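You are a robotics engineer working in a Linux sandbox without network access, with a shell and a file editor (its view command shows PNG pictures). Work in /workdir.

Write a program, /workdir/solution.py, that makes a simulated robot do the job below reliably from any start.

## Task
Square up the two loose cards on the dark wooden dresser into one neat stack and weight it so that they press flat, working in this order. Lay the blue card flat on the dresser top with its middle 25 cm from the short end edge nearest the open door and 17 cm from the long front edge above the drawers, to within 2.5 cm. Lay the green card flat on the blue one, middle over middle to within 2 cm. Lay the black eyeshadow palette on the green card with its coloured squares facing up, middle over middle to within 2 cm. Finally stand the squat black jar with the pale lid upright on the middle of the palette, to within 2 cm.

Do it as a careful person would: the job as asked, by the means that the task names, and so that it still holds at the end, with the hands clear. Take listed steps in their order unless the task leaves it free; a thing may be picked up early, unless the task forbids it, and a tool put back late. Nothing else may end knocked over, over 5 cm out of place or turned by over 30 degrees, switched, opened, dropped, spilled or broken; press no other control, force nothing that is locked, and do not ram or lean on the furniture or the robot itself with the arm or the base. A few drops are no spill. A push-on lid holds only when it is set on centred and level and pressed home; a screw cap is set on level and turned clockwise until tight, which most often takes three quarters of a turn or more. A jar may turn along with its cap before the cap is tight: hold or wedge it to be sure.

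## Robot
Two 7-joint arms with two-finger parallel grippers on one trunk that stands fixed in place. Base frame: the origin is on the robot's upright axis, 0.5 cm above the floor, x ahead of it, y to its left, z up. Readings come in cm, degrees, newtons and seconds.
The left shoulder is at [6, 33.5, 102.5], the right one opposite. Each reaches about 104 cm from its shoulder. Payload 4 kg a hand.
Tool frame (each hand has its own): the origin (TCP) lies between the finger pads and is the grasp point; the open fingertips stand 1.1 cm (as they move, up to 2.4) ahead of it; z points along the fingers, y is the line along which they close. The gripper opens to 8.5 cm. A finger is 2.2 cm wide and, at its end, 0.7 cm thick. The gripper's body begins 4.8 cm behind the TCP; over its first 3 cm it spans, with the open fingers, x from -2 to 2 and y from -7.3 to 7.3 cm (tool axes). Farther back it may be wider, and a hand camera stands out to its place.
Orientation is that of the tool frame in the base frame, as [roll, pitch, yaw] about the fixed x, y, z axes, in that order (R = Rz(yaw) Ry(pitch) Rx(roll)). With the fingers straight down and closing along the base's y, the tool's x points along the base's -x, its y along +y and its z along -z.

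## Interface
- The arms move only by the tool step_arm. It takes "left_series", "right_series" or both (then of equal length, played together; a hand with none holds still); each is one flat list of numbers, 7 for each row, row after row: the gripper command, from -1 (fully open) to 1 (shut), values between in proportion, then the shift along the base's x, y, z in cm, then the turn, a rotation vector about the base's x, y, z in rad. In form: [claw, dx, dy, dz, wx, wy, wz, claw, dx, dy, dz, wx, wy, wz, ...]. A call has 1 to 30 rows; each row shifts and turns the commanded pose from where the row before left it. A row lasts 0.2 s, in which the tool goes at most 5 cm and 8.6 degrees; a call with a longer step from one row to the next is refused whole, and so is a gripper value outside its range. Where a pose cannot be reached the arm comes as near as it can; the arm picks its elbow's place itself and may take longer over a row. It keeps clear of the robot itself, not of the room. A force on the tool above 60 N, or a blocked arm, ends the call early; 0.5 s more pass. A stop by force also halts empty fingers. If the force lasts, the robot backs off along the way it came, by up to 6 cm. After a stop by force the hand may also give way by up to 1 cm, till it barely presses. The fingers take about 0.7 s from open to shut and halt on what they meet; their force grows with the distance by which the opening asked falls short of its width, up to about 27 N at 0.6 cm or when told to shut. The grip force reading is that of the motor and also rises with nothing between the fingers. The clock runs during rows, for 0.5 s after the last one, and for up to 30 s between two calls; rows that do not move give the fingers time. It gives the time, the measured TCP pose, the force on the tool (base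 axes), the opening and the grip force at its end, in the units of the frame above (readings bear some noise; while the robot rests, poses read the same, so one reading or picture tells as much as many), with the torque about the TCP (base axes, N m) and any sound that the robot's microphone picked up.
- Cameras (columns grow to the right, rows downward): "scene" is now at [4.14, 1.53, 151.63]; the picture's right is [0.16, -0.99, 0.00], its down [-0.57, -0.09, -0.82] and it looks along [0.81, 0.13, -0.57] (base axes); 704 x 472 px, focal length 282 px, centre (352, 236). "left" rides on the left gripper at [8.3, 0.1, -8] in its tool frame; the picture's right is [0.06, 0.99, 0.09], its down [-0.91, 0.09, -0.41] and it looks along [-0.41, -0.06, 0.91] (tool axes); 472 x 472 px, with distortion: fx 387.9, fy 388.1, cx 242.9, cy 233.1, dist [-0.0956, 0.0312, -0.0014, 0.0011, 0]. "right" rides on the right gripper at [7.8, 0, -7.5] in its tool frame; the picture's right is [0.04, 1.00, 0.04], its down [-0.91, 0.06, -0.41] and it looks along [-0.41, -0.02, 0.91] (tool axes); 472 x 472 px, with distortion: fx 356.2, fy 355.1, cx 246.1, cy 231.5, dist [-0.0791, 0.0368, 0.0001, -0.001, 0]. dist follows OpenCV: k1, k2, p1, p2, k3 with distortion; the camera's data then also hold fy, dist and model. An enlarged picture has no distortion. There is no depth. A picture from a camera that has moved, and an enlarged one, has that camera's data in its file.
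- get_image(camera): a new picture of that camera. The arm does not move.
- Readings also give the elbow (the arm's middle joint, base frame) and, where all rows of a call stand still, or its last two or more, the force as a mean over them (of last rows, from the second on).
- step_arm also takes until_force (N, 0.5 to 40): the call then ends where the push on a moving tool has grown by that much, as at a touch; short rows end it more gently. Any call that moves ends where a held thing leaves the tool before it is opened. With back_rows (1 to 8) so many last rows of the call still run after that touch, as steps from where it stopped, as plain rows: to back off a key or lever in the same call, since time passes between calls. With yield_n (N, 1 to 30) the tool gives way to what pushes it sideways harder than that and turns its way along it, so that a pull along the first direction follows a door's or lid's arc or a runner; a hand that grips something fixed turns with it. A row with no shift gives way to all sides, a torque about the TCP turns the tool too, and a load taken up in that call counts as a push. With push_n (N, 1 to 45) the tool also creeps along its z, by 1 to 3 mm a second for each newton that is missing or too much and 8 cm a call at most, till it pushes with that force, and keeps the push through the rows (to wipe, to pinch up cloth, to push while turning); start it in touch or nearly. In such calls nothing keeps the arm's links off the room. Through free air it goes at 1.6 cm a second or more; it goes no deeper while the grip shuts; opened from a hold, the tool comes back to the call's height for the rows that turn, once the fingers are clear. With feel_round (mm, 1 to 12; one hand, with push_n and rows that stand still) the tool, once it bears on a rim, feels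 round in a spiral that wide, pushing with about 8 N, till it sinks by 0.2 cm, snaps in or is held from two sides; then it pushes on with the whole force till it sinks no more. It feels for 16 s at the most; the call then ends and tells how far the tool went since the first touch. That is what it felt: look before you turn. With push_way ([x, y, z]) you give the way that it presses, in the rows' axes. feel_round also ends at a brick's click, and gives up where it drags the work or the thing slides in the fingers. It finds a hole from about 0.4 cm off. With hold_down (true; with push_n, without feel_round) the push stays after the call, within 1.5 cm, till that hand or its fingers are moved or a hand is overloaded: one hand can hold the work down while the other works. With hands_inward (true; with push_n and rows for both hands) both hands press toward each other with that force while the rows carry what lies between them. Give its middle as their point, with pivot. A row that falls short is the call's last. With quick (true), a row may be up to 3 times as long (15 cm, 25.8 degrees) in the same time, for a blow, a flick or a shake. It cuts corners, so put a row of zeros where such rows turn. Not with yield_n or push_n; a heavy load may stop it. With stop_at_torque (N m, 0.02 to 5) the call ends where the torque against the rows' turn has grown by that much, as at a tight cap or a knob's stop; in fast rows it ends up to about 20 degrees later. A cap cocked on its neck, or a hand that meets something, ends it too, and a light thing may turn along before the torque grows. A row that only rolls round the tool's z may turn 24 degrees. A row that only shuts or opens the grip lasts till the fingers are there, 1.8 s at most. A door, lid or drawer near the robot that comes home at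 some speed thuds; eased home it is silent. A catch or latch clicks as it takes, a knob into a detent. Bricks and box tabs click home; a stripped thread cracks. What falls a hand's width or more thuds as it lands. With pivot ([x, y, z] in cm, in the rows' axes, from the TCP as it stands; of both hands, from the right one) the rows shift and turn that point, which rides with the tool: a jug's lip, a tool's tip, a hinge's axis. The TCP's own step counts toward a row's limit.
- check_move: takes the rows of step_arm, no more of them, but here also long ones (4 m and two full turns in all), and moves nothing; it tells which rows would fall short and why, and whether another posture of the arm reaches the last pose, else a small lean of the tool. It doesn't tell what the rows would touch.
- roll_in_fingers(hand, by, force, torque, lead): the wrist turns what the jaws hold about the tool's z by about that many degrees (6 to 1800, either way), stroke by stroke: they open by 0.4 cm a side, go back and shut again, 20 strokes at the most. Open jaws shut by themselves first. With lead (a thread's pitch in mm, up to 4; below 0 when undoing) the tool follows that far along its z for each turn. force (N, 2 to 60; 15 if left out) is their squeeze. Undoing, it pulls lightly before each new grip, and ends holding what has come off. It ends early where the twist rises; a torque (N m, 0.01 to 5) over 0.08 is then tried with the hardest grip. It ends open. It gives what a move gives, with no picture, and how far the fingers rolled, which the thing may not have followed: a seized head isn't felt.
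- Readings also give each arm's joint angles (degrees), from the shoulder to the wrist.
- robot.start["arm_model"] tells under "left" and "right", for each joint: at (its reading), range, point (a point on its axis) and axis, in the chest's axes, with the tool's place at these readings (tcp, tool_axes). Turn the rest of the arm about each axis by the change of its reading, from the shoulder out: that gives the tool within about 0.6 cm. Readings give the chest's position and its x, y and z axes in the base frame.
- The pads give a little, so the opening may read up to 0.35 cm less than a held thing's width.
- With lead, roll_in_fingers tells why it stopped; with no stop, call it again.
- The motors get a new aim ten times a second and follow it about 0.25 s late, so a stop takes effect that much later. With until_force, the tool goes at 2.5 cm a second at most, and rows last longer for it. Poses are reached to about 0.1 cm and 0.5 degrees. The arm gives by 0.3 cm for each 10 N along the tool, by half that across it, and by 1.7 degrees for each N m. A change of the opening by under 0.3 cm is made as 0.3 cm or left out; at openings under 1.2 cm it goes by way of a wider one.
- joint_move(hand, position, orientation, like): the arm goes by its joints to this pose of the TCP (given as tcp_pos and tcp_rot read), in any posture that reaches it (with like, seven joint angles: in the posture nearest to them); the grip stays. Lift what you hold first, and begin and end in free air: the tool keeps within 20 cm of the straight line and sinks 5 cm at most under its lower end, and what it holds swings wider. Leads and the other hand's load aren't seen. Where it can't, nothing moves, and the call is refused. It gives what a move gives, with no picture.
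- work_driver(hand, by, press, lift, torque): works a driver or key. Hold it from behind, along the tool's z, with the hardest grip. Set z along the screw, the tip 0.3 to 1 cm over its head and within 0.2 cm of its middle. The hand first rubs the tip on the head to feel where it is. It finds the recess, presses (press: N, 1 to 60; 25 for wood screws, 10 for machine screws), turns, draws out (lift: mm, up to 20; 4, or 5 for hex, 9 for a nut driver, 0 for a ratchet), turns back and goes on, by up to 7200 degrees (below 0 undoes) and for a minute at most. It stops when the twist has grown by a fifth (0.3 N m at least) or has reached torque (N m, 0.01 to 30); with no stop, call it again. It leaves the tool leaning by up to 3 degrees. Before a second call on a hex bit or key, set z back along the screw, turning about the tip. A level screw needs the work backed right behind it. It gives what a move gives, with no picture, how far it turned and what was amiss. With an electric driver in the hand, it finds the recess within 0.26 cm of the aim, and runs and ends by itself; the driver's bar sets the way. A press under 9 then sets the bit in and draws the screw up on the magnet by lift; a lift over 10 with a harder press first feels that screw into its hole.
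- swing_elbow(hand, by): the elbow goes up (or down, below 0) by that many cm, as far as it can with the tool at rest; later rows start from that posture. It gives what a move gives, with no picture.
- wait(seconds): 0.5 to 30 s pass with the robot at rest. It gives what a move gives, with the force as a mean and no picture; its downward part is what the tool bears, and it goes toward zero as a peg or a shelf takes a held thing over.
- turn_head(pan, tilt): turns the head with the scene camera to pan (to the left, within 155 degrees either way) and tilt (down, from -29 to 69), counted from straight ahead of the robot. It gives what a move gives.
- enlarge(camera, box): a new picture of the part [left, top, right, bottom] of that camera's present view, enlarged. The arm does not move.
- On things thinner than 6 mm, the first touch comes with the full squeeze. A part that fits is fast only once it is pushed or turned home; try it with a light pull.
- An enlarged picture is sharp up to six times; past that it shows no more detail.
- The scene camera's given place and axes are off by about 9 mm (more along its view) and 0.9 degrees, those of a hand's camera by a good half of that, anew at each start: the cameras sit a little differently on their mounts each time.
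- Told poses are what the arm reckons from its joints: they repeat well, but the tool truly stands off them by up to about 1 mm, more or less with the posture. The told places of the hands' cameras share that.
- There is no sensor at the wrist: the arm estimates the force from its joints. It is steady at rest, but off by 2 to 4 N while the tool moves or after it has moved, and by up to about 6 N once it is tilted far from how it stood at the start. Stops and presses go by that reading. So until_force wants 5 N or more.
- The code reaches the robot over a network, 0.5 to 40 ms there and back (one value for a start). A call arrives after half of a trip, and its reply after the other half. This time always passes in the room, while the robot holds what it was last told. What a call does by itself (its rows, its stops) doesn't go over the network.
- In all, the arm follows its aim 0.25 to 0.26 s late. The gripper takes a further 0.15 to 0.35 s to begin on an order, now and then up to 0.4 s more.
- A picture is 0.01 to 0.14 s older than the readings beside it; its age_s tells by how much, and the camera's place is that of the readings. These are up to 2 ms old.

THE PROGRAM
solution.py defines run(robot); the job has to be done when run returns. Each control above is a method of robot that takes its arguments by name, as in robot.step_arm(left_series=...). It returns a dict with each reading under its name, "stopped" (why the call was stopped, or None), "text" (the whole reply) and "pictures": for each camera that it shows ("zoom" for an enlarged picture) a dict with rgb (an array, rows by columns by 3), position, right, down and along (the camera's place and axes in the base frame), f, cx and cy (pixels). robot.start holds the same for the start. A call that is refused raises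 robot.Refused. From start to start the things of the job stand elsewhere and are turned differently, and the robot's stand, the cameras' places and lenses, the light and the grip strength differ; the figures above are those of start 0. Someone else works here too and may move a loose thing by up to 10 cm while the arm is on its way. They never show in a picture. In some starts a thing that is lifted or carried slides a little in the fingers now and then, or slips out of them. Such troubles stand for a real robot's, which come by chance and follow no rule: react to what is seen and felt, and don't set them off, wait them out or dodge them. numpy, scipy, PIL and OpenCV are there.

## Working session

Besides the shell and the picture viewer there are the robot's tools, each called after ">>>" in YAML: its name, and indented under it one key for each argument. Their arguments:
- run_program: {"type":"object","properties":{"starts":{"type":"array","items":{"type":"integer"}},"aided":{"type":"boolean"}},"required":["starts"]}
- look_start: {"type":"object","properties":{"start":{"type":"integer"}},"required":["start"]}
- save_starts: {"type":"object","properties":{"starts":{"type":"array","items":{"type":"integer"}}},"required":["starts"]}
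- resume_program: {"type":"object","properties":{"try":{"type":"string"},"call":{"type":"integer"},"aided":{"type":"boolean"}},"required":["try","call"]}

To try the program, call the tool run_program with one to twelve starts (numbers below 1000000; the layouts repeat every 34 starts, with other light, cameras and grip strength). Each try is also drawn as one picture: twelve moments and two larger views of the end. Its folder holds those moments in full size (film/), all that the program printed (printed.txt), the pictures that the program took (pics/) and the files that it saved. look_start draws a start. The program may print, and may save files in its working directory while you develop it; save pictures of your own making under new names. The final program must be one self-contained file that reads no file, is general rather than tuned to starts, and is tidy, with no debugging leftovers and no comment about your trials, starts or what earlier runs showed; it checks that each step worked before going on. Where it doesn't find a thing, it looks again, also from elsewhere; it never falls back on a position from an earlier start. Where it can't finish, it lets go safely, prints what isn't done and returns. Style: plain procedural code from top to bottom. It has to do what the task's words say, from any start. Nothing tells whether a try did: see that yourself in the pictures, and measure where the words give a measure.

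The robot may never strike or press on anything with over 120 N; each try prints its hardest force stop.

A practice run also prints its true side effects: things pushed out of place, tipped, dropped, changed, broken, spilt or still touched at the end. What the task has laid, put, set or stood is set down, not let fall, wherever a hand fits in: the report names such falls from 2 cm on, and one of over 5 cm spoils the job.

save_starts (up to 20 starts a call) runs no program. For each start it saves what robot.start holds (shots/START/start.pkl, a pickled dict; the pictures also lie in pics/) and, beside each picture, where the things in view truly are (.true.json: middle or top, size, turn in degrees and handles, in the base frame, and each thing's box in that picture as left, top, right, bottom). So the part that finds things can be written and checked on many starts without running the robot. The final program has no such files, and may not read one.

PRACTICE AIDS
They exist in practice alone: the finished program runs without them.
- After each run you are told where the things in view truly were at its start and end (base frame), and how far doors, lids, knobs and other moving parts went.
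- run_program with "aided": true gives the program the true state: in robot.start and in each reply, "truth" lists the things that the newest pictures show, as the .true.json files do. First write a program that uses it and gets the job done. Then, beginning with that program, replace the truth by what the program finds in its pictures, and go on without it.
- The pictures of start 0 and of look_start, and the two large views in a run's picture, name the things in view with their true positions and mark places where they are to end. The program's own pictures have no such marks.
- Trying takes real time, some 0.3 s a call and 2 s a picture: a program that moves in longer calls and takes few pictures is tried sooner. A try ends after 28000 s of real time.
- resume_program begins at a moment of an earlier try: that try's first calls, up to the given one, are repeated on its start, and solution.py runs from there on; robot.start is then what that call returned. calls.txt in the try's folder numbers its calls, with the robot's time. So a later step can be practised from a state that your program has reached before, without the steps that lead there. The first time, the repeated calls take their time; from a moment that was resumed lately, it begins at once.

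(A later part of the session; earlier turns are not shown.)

```bash
cd /workdir && cat src/b_see.py; cat dg.sh; cat lg.py
```

```text
# ---------------------------------------------------------------- cameras

def camera_pose(view, mount):
    """A camera's place and axes, given the error of its mount (shift, rotation vector)."""
    axes = np.column_stack([view["right"], view["down"], view["along"]])
    return view["position"] + axes @ mount[:3], axes @ Rotation.from_rotvec(mount[3:]).as_matrix()


def to_pixels(view, local):
    """Columns and rows of points given in the camera's axes."""
    depth = np.maximum(local[..., 2], 0.5)
    x, y = np.clip(local[..., 0] / depth, -2, 2), np.clip(local[..., 1] / depth, -2, 2)
    k1, k2, p1, p2, k3 = view.get("dist", np.zeros(5))
    r2 = np.minimum(x * x + y * y, 1.6)
    radial = 1 + k1 * r2 + k2 * r2 ** 2 + k3 * r2 ** 3
    xd = x * radial + 2 * p1 * x * y + p2 * (r2 + 2 * x * x)
    yd = y * radial + 2 * p2 * x * y + p1 * (r2 + 2 * y * y)
    return view["f"] * xd + view["cx"] - 0.5, view.get("fy", view["f"]) * yd + view["cy"] - 0.5


def project(world, view, points):
    place, axes = camera_pose(view, world["mounts"][view["camera"]])
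    return to_pixels(view, (points - place) @ axes)


def sample(world, view, image, points):
    """The values of one of a view's images where it shows these points."""
    columns, rows = project(world, view, points)
    return map_coordinates(image, [rows, columns], order=1, output=np.float32)


def make_view(world, reply, camera):
    """A reply's picture, with a mask of what the fingers leave free."""
    pictures = reply["pictures"]
    view = dict(pictures.get("zoom") or pictures[camera], camera=camera)
    view["rgb"] = np.asarray(view["rgb"], np.float32)
    free = np.ones(view["rgb"].shape[:2], np.uint8)
    if camera == "right":
        for side in (-1, 1):
            points = transform(tool_pose(world), finger_points(world["reading"]["right_width"], side))
            pixels = np.column_stack(project(world, view, points)).astype(np.int32)
            cv2.fillConvexPoly(free, cv2.convexHull(pixels[:10]), 0)
            cv2.fillConvexPoly(free, cv2.convexHull(pixels[6:]), 0)
    view["free"] = cv2.erode(free, np.ones((9, 9), np.uint8)).astype(np.float32)
    return view


def behind(world, view, names):
    """The view without the parts in which these things stand."""
    free = view["free"].copy()
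    for name in names:
        thing = world["things"][name]
        rim = thing["foot"] + 1.05 * footprint(name, np.zeros(3), thing["yaw"])
        pixels = np.column_stack(project(world, view, np.vstack([rim, rim + UP * SIZE[name][2]])))
        cv2.fillConvexPoly(free, cv2.convexHull(np.round(pixels).astype(np.int32)), 0)
    return dict(view, free=free)


def level_grid(middle, reach, cell, angle=0.0):
    """A square of points round middle; the first index runs along angle."""
    steps = np.arange(-round(reach / cell), round(reach / cell) + 1) * cell
    return middle + steps[:, None, None] * heading(angle) + steps[None, :, None] * heading(angle + 90)


# ---------------------------------------------------------------- finding things

def rectangle(length, width, middle=(0.0, 0.0)):
    """Points along a rectangle's sides, and their outward normals."""
    points, normals = [], []
    for angle, out, span in ((0, length, width), (90, width, length),
                             (180, length, width), (270, width, length)):
        for along in np.linspace(0.4 - span / 2, span / 2 - 0.4, round(span / 0.4)):
            points.append(np.append(middle, 0) + heading(angle) * out / 2 + heading(angle + 90) * along)
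            normals.append(heading(angle))
    return np.array(points), np.array(normals)


def outline(name, yaw, scale, to_camera):
    """The edges by which a thing is known, from the middle of its top, and their normals."""
    if name == "jar":
        normals = np.array([heading(angle) for angle in range(0, 360, 6)])
        points = normals * LID_RADIUS * scale
        points[np.sum(normals * (to_camera - points), axis=1) > 0, 2] = -LID_HEIGHT
        return points, normals
    if name == "palette":
        pans = [rectangle(*PAN_SIZE, np.multiply(cell, PAN_PITCH))
                for cell in itertools.product((-1.5, -0.5, 0.5, 1.5), (-0.5, 0.5))]
        points, normals = np.concatenate(pans, axis=1)
    else:
        points, normals = rectangle(*SIZE[name][:2])
    return scale * points @ spin(yaw).T, normals @ spin(yaw).T


def contrast_image(name, rgb):
    """An image in which the thing is brighter than what lies round it."""
    red, green, blue = np.moveaxis(rgb, -1, 0)
    if name == "blue":
        return blue - (red + green) / 2
    if name == "green":
        return green - 0.8 * red - 0.2 * blue
    if name == "jar":
        return 70 * np.log(10 + blue) - 42 * np.log(10 + red)
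    return 40 * np.log(10 + rgb.max(axis=-1))


def colour_mask(name, rgb):
    """The pixels that may belong to the thing's top; where glare hides the colour, they count in part."""
    smooth = cv2.GaussianBlur(rgb, (0, 0), 1.0)
    red, green, blue = np.moveaxis(np.log(smooth + 6), -1, 0)
    if name == "blue":
        mask = (blue - red > 0.18) & (blue - green > 0.04)
    elif name == "green":
        mask = (green - red > 0.1) & (green - blue > 0.08)
    elif name == "jar":
        mask = (np.abs(red - blue - 0.1) < 0.5) & (np.abs(red - green) < 0.3) & (smooth[..., 1] > 25)
    else:
        mask = smooth.max(axis=-1) > 20
    return np.maximum(mask, 0.38 * (smooth.min(axis=-1) > 90)).astype(np.float32)


def search(world, view, name, near, reach):
    """The best match of a thing's outline round a place: (score, foot, yaw)."""
    cell, half = 0.15, 44
    top = near + UP * SIZE[name][2]
    grid = level_grid(top, reach + cell * half, cell)
    seen = cv2.erode(np.float32(sample(world, view, view["free"], grid) > 0.99), np.ones((5, 5)))
    flat = sample(world, view, cv2.GaussianBlur(contrast_image(name, view["rgb"]), (0, 0), 0.7), grid)
    slopes = np.gradient(cv2.GaussianBlur(flat, (0, 0), 0.8 if name == "palette" else 1.4))
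    slopes = slopes / np.sqrt(slopes[0] ** 2 + slopes[1] ** 2 + 2.0 ** 2) * seen
    colour = sample(world, view, colour_mask(name, view["rgb"]), grid) * seen
    fill = (cv2.blur(colour, (25, 25)) + 0.02) / (cv2.blur(seen, (25, 25)) + 0.02)
    allowed = np.clip(fill / 0.55, 0, 1) * (np.linalg.norm(grid - top, axis=-1) <= reach)
    if "corner" in world:
        allowed *= np.all(dresser_place(world, grid)[..., :2] > -1.5, axis=-1)

    to_camera = camera_pose(view, world["mounts"][view["camera"]])[0] - top
    best = (0.0, near, 0.0)
    for yaw in [0] if name == "jar" else range(0, 180, 4):
        points, normals = outline(name, yaw, 1.0, to_camera)
        points = points - (to_camera - points) * (points[:, 2:] / (to_camera[2] - points[:, 2:]))
        cells = tuple(np.clip(np.round(points[:, :2].T / cell).astype(int) + half, 0, 2 * half))
        sums = []
        for image, weights in ((slopes[0], -normals[:, 0]), (slopes[1], -normals[:, 1]), (seen, 1.0)):
            kernel = np.zeros((2 * half + 1, 2 * half + 1), np.float32)
            np.add.at(kernel, cells, weights / len(points))
            sums.append(cv2.filter2D(image, -1, kernel, borderType=cv2.BORDER_CONSTANT))
        score = allowed * (sums[0] + sums[1]) / (0.25 + 0.75 * np.maximum(sums[2], 0.5))
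        peak = np.unravel_index(np.argmax(score), score.shape)
        if score[peak] > best[0]:
            best = (float(score[peak]), grid[peak] - top + near, float(yaw))
    return best


def fit_outline(world, view, name, foot, yaw):
    """Fit a thing's outline to the edges in a picture, from a close guess."""
    image = cv2.GaussianBlur(contrast_image(name, view["rgb"]), (0, 0), 0.7)
    place, axes = camera_pose(view, world["mounts"][view["camera"]])
    scale = 1.0
    for span in (0.6, 0.4, 0.3):
        top = foot + UP * SIZE[name][2]
        points, normals = outline(name, yaw, scale, place - top)
        offsets = np.arange(-span, span + 0.001, 0.01)
        lines = top + points[:, None] + offsets[:, None] * normals[:, None]
        fall = -gaussian_filter1d(sample(world, view, image, lines), 5, order=1, mode="nearest") / 0.01
        shift = offsets[np.argmax(fall, axis=1)]
        seen = sample(world, view, view["free"], lines).min(axis=1) > 0.99
        sharp = seen & (fall.max(axis=1) > 25)
        effect = np.column_stack([normals[:, :2], np.cross(points, normals)[:, 2],
                                  np.sum(points * normals, axis=1)])
        change = np.zeros(4)
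        for spread in (0.4, 0.2, 0.1, 0.05):
            weighted = effect.T * sharp / (1 + ((shift - effect @ change) / spread) ** 2)
            change = np.linalg.solve(weighted @ effect + np.diag([0.1, 0.1, 1, 10]), weighted @ shift)
        foot, yaw = foot + np.append(change[:2], 0), yaw + np.degrees(change[2])
        scale *= 1 + change[3]
    good = sharp & (np.abs(shift - effect @ change) < 0.12 + 0.001 * np.linalg.norm(place - top))
    edges = (top + points + shift[:, None] * normals)[good]
    inside = sample(world, view, colour_mask(name, view["rgb"]), edges - 0.3 * normals[good])
    return {"foot": foot, "yaw": yaw, "scale": scale, "support": good.sum() / max(seen.sum(), 1),
            "seen": seen.mean(), "colour": inside.sum() / max(good.sum(), 1),
            "good": good, "rays": (edges - place) @ axes}


def find(world, view, name, near, reach, share=0.4):
    """A thing's pose in a picture that shows at least that share of its outline, or None.

    near also gives the height that the thing is taken to stand on.
    """
    score, foot, yaw = search(world, view, name, near, reach)
    if score < share:
        return None
    found = fit_outline(world, view, name, foot, yaw)
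    matches = found["support"] > 0.6 and found["colour"] > 0.4 and abs(found["scale"] - 1) < 0.15
    return found if matches and found["seen"] >= share else None


def find_covered(world, view, name):
    """The nearest pose of a card that explains what shows of it; the view leaves out what lies on it."""
    cell, top, yaw = 0.1, top_of(world, name), world["things"][name]["yaw"]
    grid = level_grid(top, 17.0, cell, yaw)
    evidence = sample(world, view, view["free"] * (2 * colour_mask(name, view["rgb"]) - 1), grid) * cell ** 2
    distance = np.linalg.norm(grid - top, axis=-1)
    best = (-np.inf, None)
    for turn in range(-90, 90, 3):
        inside = np.all(np.abs(level_grid(np.zeros(3), 5.2, cell, -turn)) < np.divide(SIZE[name], 2), axis=-1)
        score = cv2.filter2D(evidence, -1, np.float32(inside), borderType=cv2.BORDER_CONSTANT)
        score -= 0.5 * distance + 0.01 * abs(turn) + 100 * (distance > 12)
        peak = np.unravel_index(np.argmax(score), score.shape)
        if score[peak] > best[0]:
            best = (score[peak], {"foot": grid[peak], "yaw": yaw + turn})
    return best[1]


def find_pouch(world, views):
    """Where the near wall of the yellow lipstick pouch fits all views best: (score, foot)."""
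    grid = level_grid(on_dresser(world, 12, 29), 11.0, 0.2, world["angle"])
    total, count = 0.0, 20.0
    for view in views:
        red, green, blue = np.moveaxis(cv2.GaussianBlur(view["rgb"], (0, 0), 1.0), -1, 0)
        yellow = np.clip((np.minimum(red, 1.5 * green - 0.5 * red) - blue) / (12 + 0.15 * green), 0, 1)
        facing = np.degrees(np.arctan2(*(view["position"] - on_dresser(world, 9, 29))[1::-1]))
        wall = [2.4 * heading(facing + angle) + UP * height
                for angle in range(-90, 91, 30) for height in (0.5, 2.0, 3.5, 5.0)]
        total += sample(world, view, yellow * view["free"], grid[:, :, None] + wall).sum(axis=-1)
        count += sample(world, view, view["free"], grid[:, :, None] + wall).sum(axis=-1)
    score = cv2.GaussianBlur(total / count, (0, 0), 2.0)
    peak = np.unravel_index(np.argmax(score), score.shape)
    return float(score[peak]), grid[peak]


def find_dresser(world, views, inside):
    """Find the corner of the top, where two long edges meet squarely in all views alike.

    inside is a point of the top, in the part near that corner.
    """
    cell, reach, arm = 0.15, 55.0, 240
    grid = level_grid(inside, reach, cell)
    field, count = np.zeros(grid.shape[:2], complex), np.zeros(grid.shape[:2])
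    for view in views:
        seen = cv2.erode(np.float32(sample(world, view, view["free"], grid) > 0.99), np.ones((9, 9)))
        doubled, energy = 0, 0.02 ** 2
        for channel in np.moveaxis(np.log(cv2.GaussianBlur(view["rgb"], (0, 0), 0.7) + 8), -1, 0):
            dx, dy = np.gradient(cv2.GaussianBlur(sample(world, view, channel, grid), (0, 0), 0.8))
            doubled, energy = doubled + (dx + 1j * dy) ** 2, energy + dx ** 2 + dy ** 2
        field += seen * doubled / (energy + 0.05 * np.sqrt(energy))
        count += seen
    field /= count + 1
    middle = len(grid) // 2
    corners = slice(middle - round(38 / cell), middle)

    def best_corner(angle):
        turn = cv2.getRotationMatrix2D((middle, middle), -angle, 1.0)
        across = np.float32(np.real(field * np.exp(-2j * np.radians(angle))))
        across = cv2.warpAffine(across, turn, across.shape)
        end_edge = cv2.blur(across, (arm, 1), anchor=(0, 0))[corners, corners]
        front_edge = cv2.blur(-across, (1, arm), anchor=(0, 0))[corners, corners]
        score = np.sqrt(np.maximum(end_edge, 0) * np.maximum(front_edge, 0))
        peak = np.unravel_index(np.argmax(score), score.shape)
        place = inside + spin(angle)[:, :2] @ (np.add(peak, corners.start - middle) * cell)
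        return float(score[peak]), float(angle), tuple(place[:2])

    rough = max(best_corner(angle) for angle in np.arange(-75, 30, 0.75))[1]
    return max(best_corner(angle) for angle in rough + np.arange(-0.75, 0.8, 0.15))


def calibrate(world, sightings):
    """Solve for the cameras' mounts and the top's height from many views of the two cards.

    sightings holds (view, name, found).
    """
    spread = np.tile(np.repeat([0.6, 0.012], 3), 2) * np.repeat([1.0, 1.7], 6)

    def misfits(x):
        parts = []
        for view, name, found in sightings:
            place, axes = camera_pose(view, x[:6] if view["camera"] == "right" else x[6:12])
            card_x, card_y, yaw = x[15:].reshape(2, 3)[CARDS.index(name)]
            top = np.array([card_x, card_y, x[12] + SIZE[name][2]])
            points, normals = (part[found["good"]] for part in outline(name, 0, 1.0, None))
            rays = found["rays"] @ axes.T
            hits = place + rays * ((top[2] - place[2]) / rays[:, 2:])
            gaps = np.sum(((hits - top) @ spin(yaw) - points * [x[13], x[14], 1]) * normals, axis=1)
            parts.append(gaps if view["camera"] == "right" else gaps / 3)
        return parts

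    def residuals(x):
        return np.concatenate([np.concatenate(misfits(x)) / 0.05, x[:12] / spread, (x[13:15] - 1) / 0.03])

    first = [[*world["things"][name]["foot"][:2], world["things"][name]["yaw"]] for name in CARDS]
    start = np.concatenate([world["mounts"]["right"], world["mounts"]["scene"], [world["top"], 1, 1], *first])
    x = least_squares(residuals, least_squares(residuals, start, x_scale="jac").x,
                      loss="soft_l1", x_scale="jac").x
    if max(np.mean(np.abs(part)) for part in misfits(x)) > 0.12:
        raise Trouble("the views of the cards do not agree")
    world["mounts"], world["top"] = {"right": x[:6], "scene": x[6:12]}, x[12]
    for name, (card_x, card_y, yaw) in zip(CARDS, x[15:].reshape(2, 3)):
        world["things"][name] = {"foot": np.array([card_x, card_y, x[12]]), "yaw": yaw}


#!/bin/sh
# digest of a run
cd /workdir; python3 lg.py $1 | sed -E 's/stopped in row [0-9]+ \(right hand\): //g; s/drawer.*//; s/the commanded[^;]*//g; s/ the / /g' | cut -c1-600
"""compact digest of a run: lg.py RUNNO [start [from to]]"""
import sys,glob,re
run=sys.argv[1]
if len(sys.argv)>3:
    L=open(glob.glob(f'runs/{run}_start{sys.argv[2]}/log.txt')[0]).read().splitlines(); on=False
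    for l in L:
        m=re.match(r'#(\d+)',l)
        if m: on=int(sys.argv[3])<=int(m[1])<=int(sys.argv[4])
        if on and (len(sys.argv)>5 or not re.search(r'r1\.5|r12 NONE',l)): print(re.sub(' +',' ',re.sub(r'stopped in row|step_arm|\(right hand\)|\(\d+\.\ds\)|,|\[\]| q \[.*?\]' if len(sys.argv)<7 else ',','',l))[:170])
else:
  for f in sorted(glob.glob(f'runs/{run}_start{sys.argv[2] if len(sys.argv)>2 else "*"}/log.txt')):
    out=[]; n=0; last={}
    for l in open(f):
        m=re.match(r'#(\d+)',l)
        if m: n=int(m[1])
        if l.startswith('PRINT') and 'Done' not in l: out.append('#%d %s'%(n,l[6:].strip().replace('At the ','').replace(' again','')[:90]))
        m=re.search(r'choose plan_(slide|carry|overhang|view|detour|aside) (\S+)',l)
        if m and float(m[2])<0.5: out.append('%s=%s'%(m[1],m[2]))
        m=re.search(r'touch_down (\S+)',l)
        if m and abs(float(m[1]))>0.25: out.append('#%d touch %s'%(n,m[1]))
        if l.startswith('END drawer'): out.append(l[4:].strip())
    print(f.split('start')[1][:-8],'|','; '.join(out))
```

```bash
cd /workdir && grep -E '^#' runs/025_start83/log.txt | grep ' q ' | sed -E 's/step_arm//; s/ F \[[^]]*\] w [0-9.]+ [0-9.]+//; s/ +/ /g' | cut -c1-130 | sed -n 8,62p
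```

```text
#15 27.0 7 [] [68.24, -2.98, 95.86] q [ 0 49 -54 72 51 54 -84] 
#17 28.5 5 [] [65.9, -11.57, 103.28] q [ -4 42 -56 69 49 69 -70] 
#19 41.2 6 [] [62.93, -1.62, 92.54] q [ 0 52 -60 79 60 58 -40] 
#22 48.2 5 [] [65.24, 0.03, 91.79] q [ 15 57 -50 56 53 76 -65] 
#23 51.8 8 ['until_force'] [65.32, -0.11, 84.24] q [ 14 61 -47 62 56 67 -69] 
#26 55.1 1 [] [65.33, -0.09, 84.29] q [ 14 61 -48 62 56 67 -69] 
#27 56.7 3 ['until_force'] [65.35, -0.06, 81.75] q [ 15 63 -47 62 58 66 -71] 
#28 59.1 18 ['until_force'] [65.33, -0.04, 80.87] q [ 14 64 -46 63 58 64 -72] stopped in row 10 (right hand): the force on the too
#29 65.7 30 ['push_n'] [71.55, -9.14, 80.8] q [ -1 66 -53 63 58 60 -31] 
#30 72.2 30 ['push_n'] [78.33, -16.9, 80.88] q [-11 81 -72 35 49 73 58] 
#31 72.9 1 ['push_n'] [78.52, -17.13, 80.87] q [-12 82 -73 35 48 73 61] 
#32 74.3 4 [] [78.55, -18.08, 91.19] q [-18 77 -79 35 39 76 64] 
#33 75.2 1 [] [78.6, -17.83, 91.83] q [-17 77 -79 34 39 77 64] 
#34 77.5 9 [] [77.0, -15.13, 92.63] q [ -4 57 -48 57 49 61 -25] 
#37 81.3 6 [] [69.49, 2.85, 92.45] q [ 10 57 -51 58 51 61 -27] 
#40 86.9 3 [] [72.27, 0.28, 91.79] q [ 3 50 -42 83 72 25 -50] 
#41 90.5 8 ['until_force'] [72.27, 0.36, 84.14] q [ 9 54 -29 86 89 15 -71] 
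#44 94.8 1 [] [72.25, 0.37, 84.14] q [ 9 54 -29 86 89 15 -72] 
#45 96.2 3 ['until_force'] [72.34, 0.33, 81.7] q [ 10 56 -27 87 100 13 -81] 
#46 99.0 18 ['until_force'] [72.35, 0.31, 80.83] q [ 8 57 -30 87 107 16 -87] stopped in row 11 (right hand): the force on the tool
#47 102.8 14 ['push_n'] [68.52, 2.27, 80.79] q [ 13 54 -10 84 113 -21 -77] 
#48 104.4 5 [] [67.8, 2.3, 90.89] q [ 21 44 4 83 122 -34 -96] 
#49 105.1 1 [] [68.16, 2.28, 91.86] q [ 20 43 2 82 123 -34 -96] 
#50 106.8 5 [] [64.18, 4.45, 92.59] q [ 57 50 51 72 132 -56 -152] 
#53 111.0 2 [] [70.25, 2.99, 91.67] q [ 44 61 51 42 133 -76 -163] 
#54 114.4 8 ['until_force'] [70.25, 2.93, 84.28] q [ 46 65 50 49 130 -68 -159] 
#57 118.9 1 [] [70.23, 2.93, 84.33] q [ 46 65 50 50 130 -67 -158] 
#58 120.5 3 ['until_force'] [70.26, 2.9, 81.65] q [ 46 66 50 52 129 -64 -157] 
#59 123.0 18 ['until_force'] [70.3, 2.89, 80.88] q [ 46 67 49 51 129 -64 -157] stopped in row 10 (right hand): the force on the to
#60 125.0 7 ['push_n'] [69.87, 3.43, 80.84] q [ 46 66 48 53 128 -63 -153] 
#61 126.5 5 [] [69.2, 3.63, 91.12] q [ 45 61 52 44 131 -76 -158] 
#62 127.2 1 [] [69.54, 3.59, 91.88] q [ 45 61 52 43 132 -76 -158] 
#63 128.7 2 [] [64.12, 4.34, 92.59] q [ 58 50 52 72 131 -56 -150] 
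#66 133.2 3 [] [70.63, 4.05, 91.74] q [ 48 66 70 40 119 -82 -175] 
#67 136.6 8 ['until_force'] [70.63, 3.87, 84.28] q [ 50 71 68 46 117 -75 -172] 
#70 140.0 1 [] [70.62, 3.89, 84.3] q [ 50 71 68 46 117 -75 -172] 
#71 141.6 3 ['until_force'] [70.61, 3.98, 81.73] q [ 50 73 67 47 116 -72 -171] 
#72 144.3 18 ['until_force'] [70.67, 3.96, 80.88] q [ 50 73 67 48 116 -72 -170] stopped in row 11 (right hand): the force on the t
#73 146.0 6 ['push_n'] [70.62, 4.04, 80.87] q [ 51 73 67 48 116 -71 -170] 
#74 147.5 5 [] [70.08, 4.18, 91.12] q [ 48 66 69 40 119 -82 -174] 
#75 148.2 1 [] [70.36, 4.05, 91.92] q [ 48 66 70 38 119 -83 -175] 
#76 149.8 3 [] [64.14, 4.37, 92.63] q [ 63 56 68 72 116 -65 -145] 
#79 153.4 1 [] [64.28, 4.29, 92.5] q [ 62 56 68 72 116 -65 -145] 
#82 160.7 9 [] [72.83, -7.67, 92.05] q [ 56 79 107 66 92 -84 -175] {'right hand out of reach, approached as far as the arm can': '
#83 161.4 4 [] [72.83, -7.67, 92.09] q [ 56 79 107 66 92 -84 -175] {'right hand out of reach, approached as far as the arm can': '
#84 162.2 1 [] [72.83, -7.67, 92.1] q [ 56 79 107 66 92 -84 -175] 
#85 162.9 1 [] [72.85, -7.66, 92.21] q [ 56 79 107 66 92 -84 -175] 
#86 164.4 5 [] [64.37, 4.22, 92.59] q [ 65 75 102 72 87 -89 -140] 
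#89 170.9 9 [] [72.84, -7.68, 92.15] q [ 57 79 106 66 93 -83 -175] {'right hand out of reach, approached as far as the arm can': '
#90 171.6 4 [] [72.83, -7.67, 92.12] q [ 57 79 106 66 93 -83 -175] {'right hand out of reach, approached as far as the arm can': '
#91 172.3 1 [] [72.83, -7.66, 92.13] q [ 57 79 106 66 93 -83 -175] 
#92 173.1 1 [] [72.82, -7.68, 92.25] q [ 57 79 106 66 93 -83 -175] 
#93 174.8 5 [] [64.28, 4.19, 92.58] q [ 65 75 102 72 87 -89 -140] 
#96 181.7 9 [] [72.87, -7.79, 92.07] q [ 56 79 106 66 93 -83 -176] {'right hand out of reach, approached as far as the arm can': '
#97 182.4 4 [] [72.89, -7.9, 92.06] q [ 56 80 109 66 91 -84 -175] {'right hand out of reach, approached as far as the arm can': 'r
```

```bash
cd /workdir && python3 lg.py 025 83 34 82 | grep -v '^#' | cut -c1-150; python3 lg.py 025 83 77 81 | grep '^#' | cut -c1-200; cat vw.py
```

```text
 find right blue r13 ok score 0.99 [ 80.06 -15.76 78.22] 40.9 sup 1.00 seen 1.00 sc 1.011 
 choose plan_transfer 1.01 ['palette' [80.4 -15.8 78.2] 40.9 0 0 24 0.0 0.4] 
 find right green r13 ok score 0.99 [72.95 2.73 78.22] 132.4 sup 1.00 seen 1.00 sc 1.011 
 choose plan_transfer 1.01 ['palette' [80.4 -15.8 78.2] 40.9 0 0 24 0.0 0.4] 
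 choose plan_overhang 0.95 [30 21] 
 choose plan_slide 1.34 ['green' [67.6 4.7 78.2] -18.5 0.0 0.0] 
 find right green r2 ok score 0.94 [72.92 2.74 78.22] 132.5 sup 1.00 seen 0.87 sc 1.012 
 touch_down 0.11 
 find right green r13 ok score 0.98 [68.42 4.28 78.22] 157.5 sup 1.00 seen 1.00 sc 1.011 
 choose plan_transfer 1.01 ['palette' [80.4 -15.8 78.2] 40.9 0 0 24 0.0 0.4] 
 choose plan_overhang 0.95 [30 21] 
 choose plan_slide 1.38 ['green' [67.6 4.7 78.2] -18.5 0.0 0.0] 
 find right green r2 ok score 0.94 [68.37 4.31 78.22] 157.4 sup 1.00 seen 0.89 sc 1.014 
 touch_down 0.12 
 find right green r13 ok score 0.98 [67.91 4.59 78.22] 160.8 sup 1.00 seen 1.00 sc 1.011 
 choose plan_transfer 1.01 ['palette' [80.4 -15.8 78.2] 40.9 0 0 24 0.0 0.4] 
 choose plan_overhang 0.95 [30 21] 
 choose plan_slide 1.45 ['green' [67.6 4.7 78.2] -18.5 0.0 0.0] 
 find right green r2 ok score 0.93 [67.85 4.57 78.22] 160.9 sup 1.00 seen 0.99 sc 1.013 
 touch_down 0.12 
 find right green r13 ok score 0.98 [67.79 4.64 78.22] 161.4 sup 1.00 seen 1.00 sc 1.011 
 find scene blue r12 ok score 0.78 [ 81.84 -17.59 78.22] 39.1 sup 0.93 seen 0.59 sc 1.016 
 find right green r13 ok score 0.98 [67.82 4.63 78.22] 161.3 sup 1.00 seen 1.00 sc 1.011 
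 choose plan_transfer 2.39 ['palette' [80.4 -15.8 78.2] 41.3 0 0 24 2.0 0.4] 
 choose plan_stack 0.62 [28] 
 choose plan_slide 1.15 ['blue' [80.4 -15.8 78.2] 41.3 0.0 0.0] 
#77 get_image exp[80.0 -15.6 78.3] -49/90 exp[67.8 4.6 78.3] -109/90 eye[84.6 -20.9 78.9] -138/0 bod[62.7 -14.0 81.6] -145/0
#78 enlarge exp[80.0 -15.6 78.3] -49/90 exp[67.8 4.6 78.3] -109/90 eye[84.6 -20.9 78.9] -138/0 bod[62.7 -14.0 81.6] -145/0
#79 153.4 1 [64.28 4.29 92.5] F [-1.8 -0.1 0.1] w 8.49 0.0 
#80 get_image exp[80.0 -15.6 78.3] -49/90 exp[67.8 4.6 78.3] -109/90 eye[84.6 -20.9 78.9] -138/0 bod[62.7 -14.0 81.6] -145/0
#81 enlarge exp[80.0 -15.6 78.3] -49/90 exp[67.8 4.6 78.3] -109/90 eye[84.6 -20.9 78.9] -138/0 bod[62.7 -14.0 81.6] -145/0
from t_plan import *
def V(run,s):
    out={}
    for b in pickle.load(open(f'runs/{run}_start{s}/views.pkl','rb')):
        n,w,v,t=pickle.loads(b); v['rgb']=np.float32(v['rgb']); v['free']=np.float32(v['free']); out[n]=(w,v,t)
    return out
def show(w,v,t=None):
    im=dev.gam(v['rgb'],0.7).copy(); cs,_=cv2.findContours(np.uint8(v['free']),cv2.RETR_LIST,cv2.CHAIN_APPROX_SIMPLE); cv2.drawContours(im,cs,-1,(255,0,0),1); return im
if __name__=='__main__':
    ims=[]
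    for a in sys.argv[1:]:
        r,s,ns=a.split(':'); d=V(r,s); ims+=[show(*d[int(n)]) for n in ns.split(',')]
    dev.mont(ims,'v/a.png',min(4,len(ims)),h=330)
```

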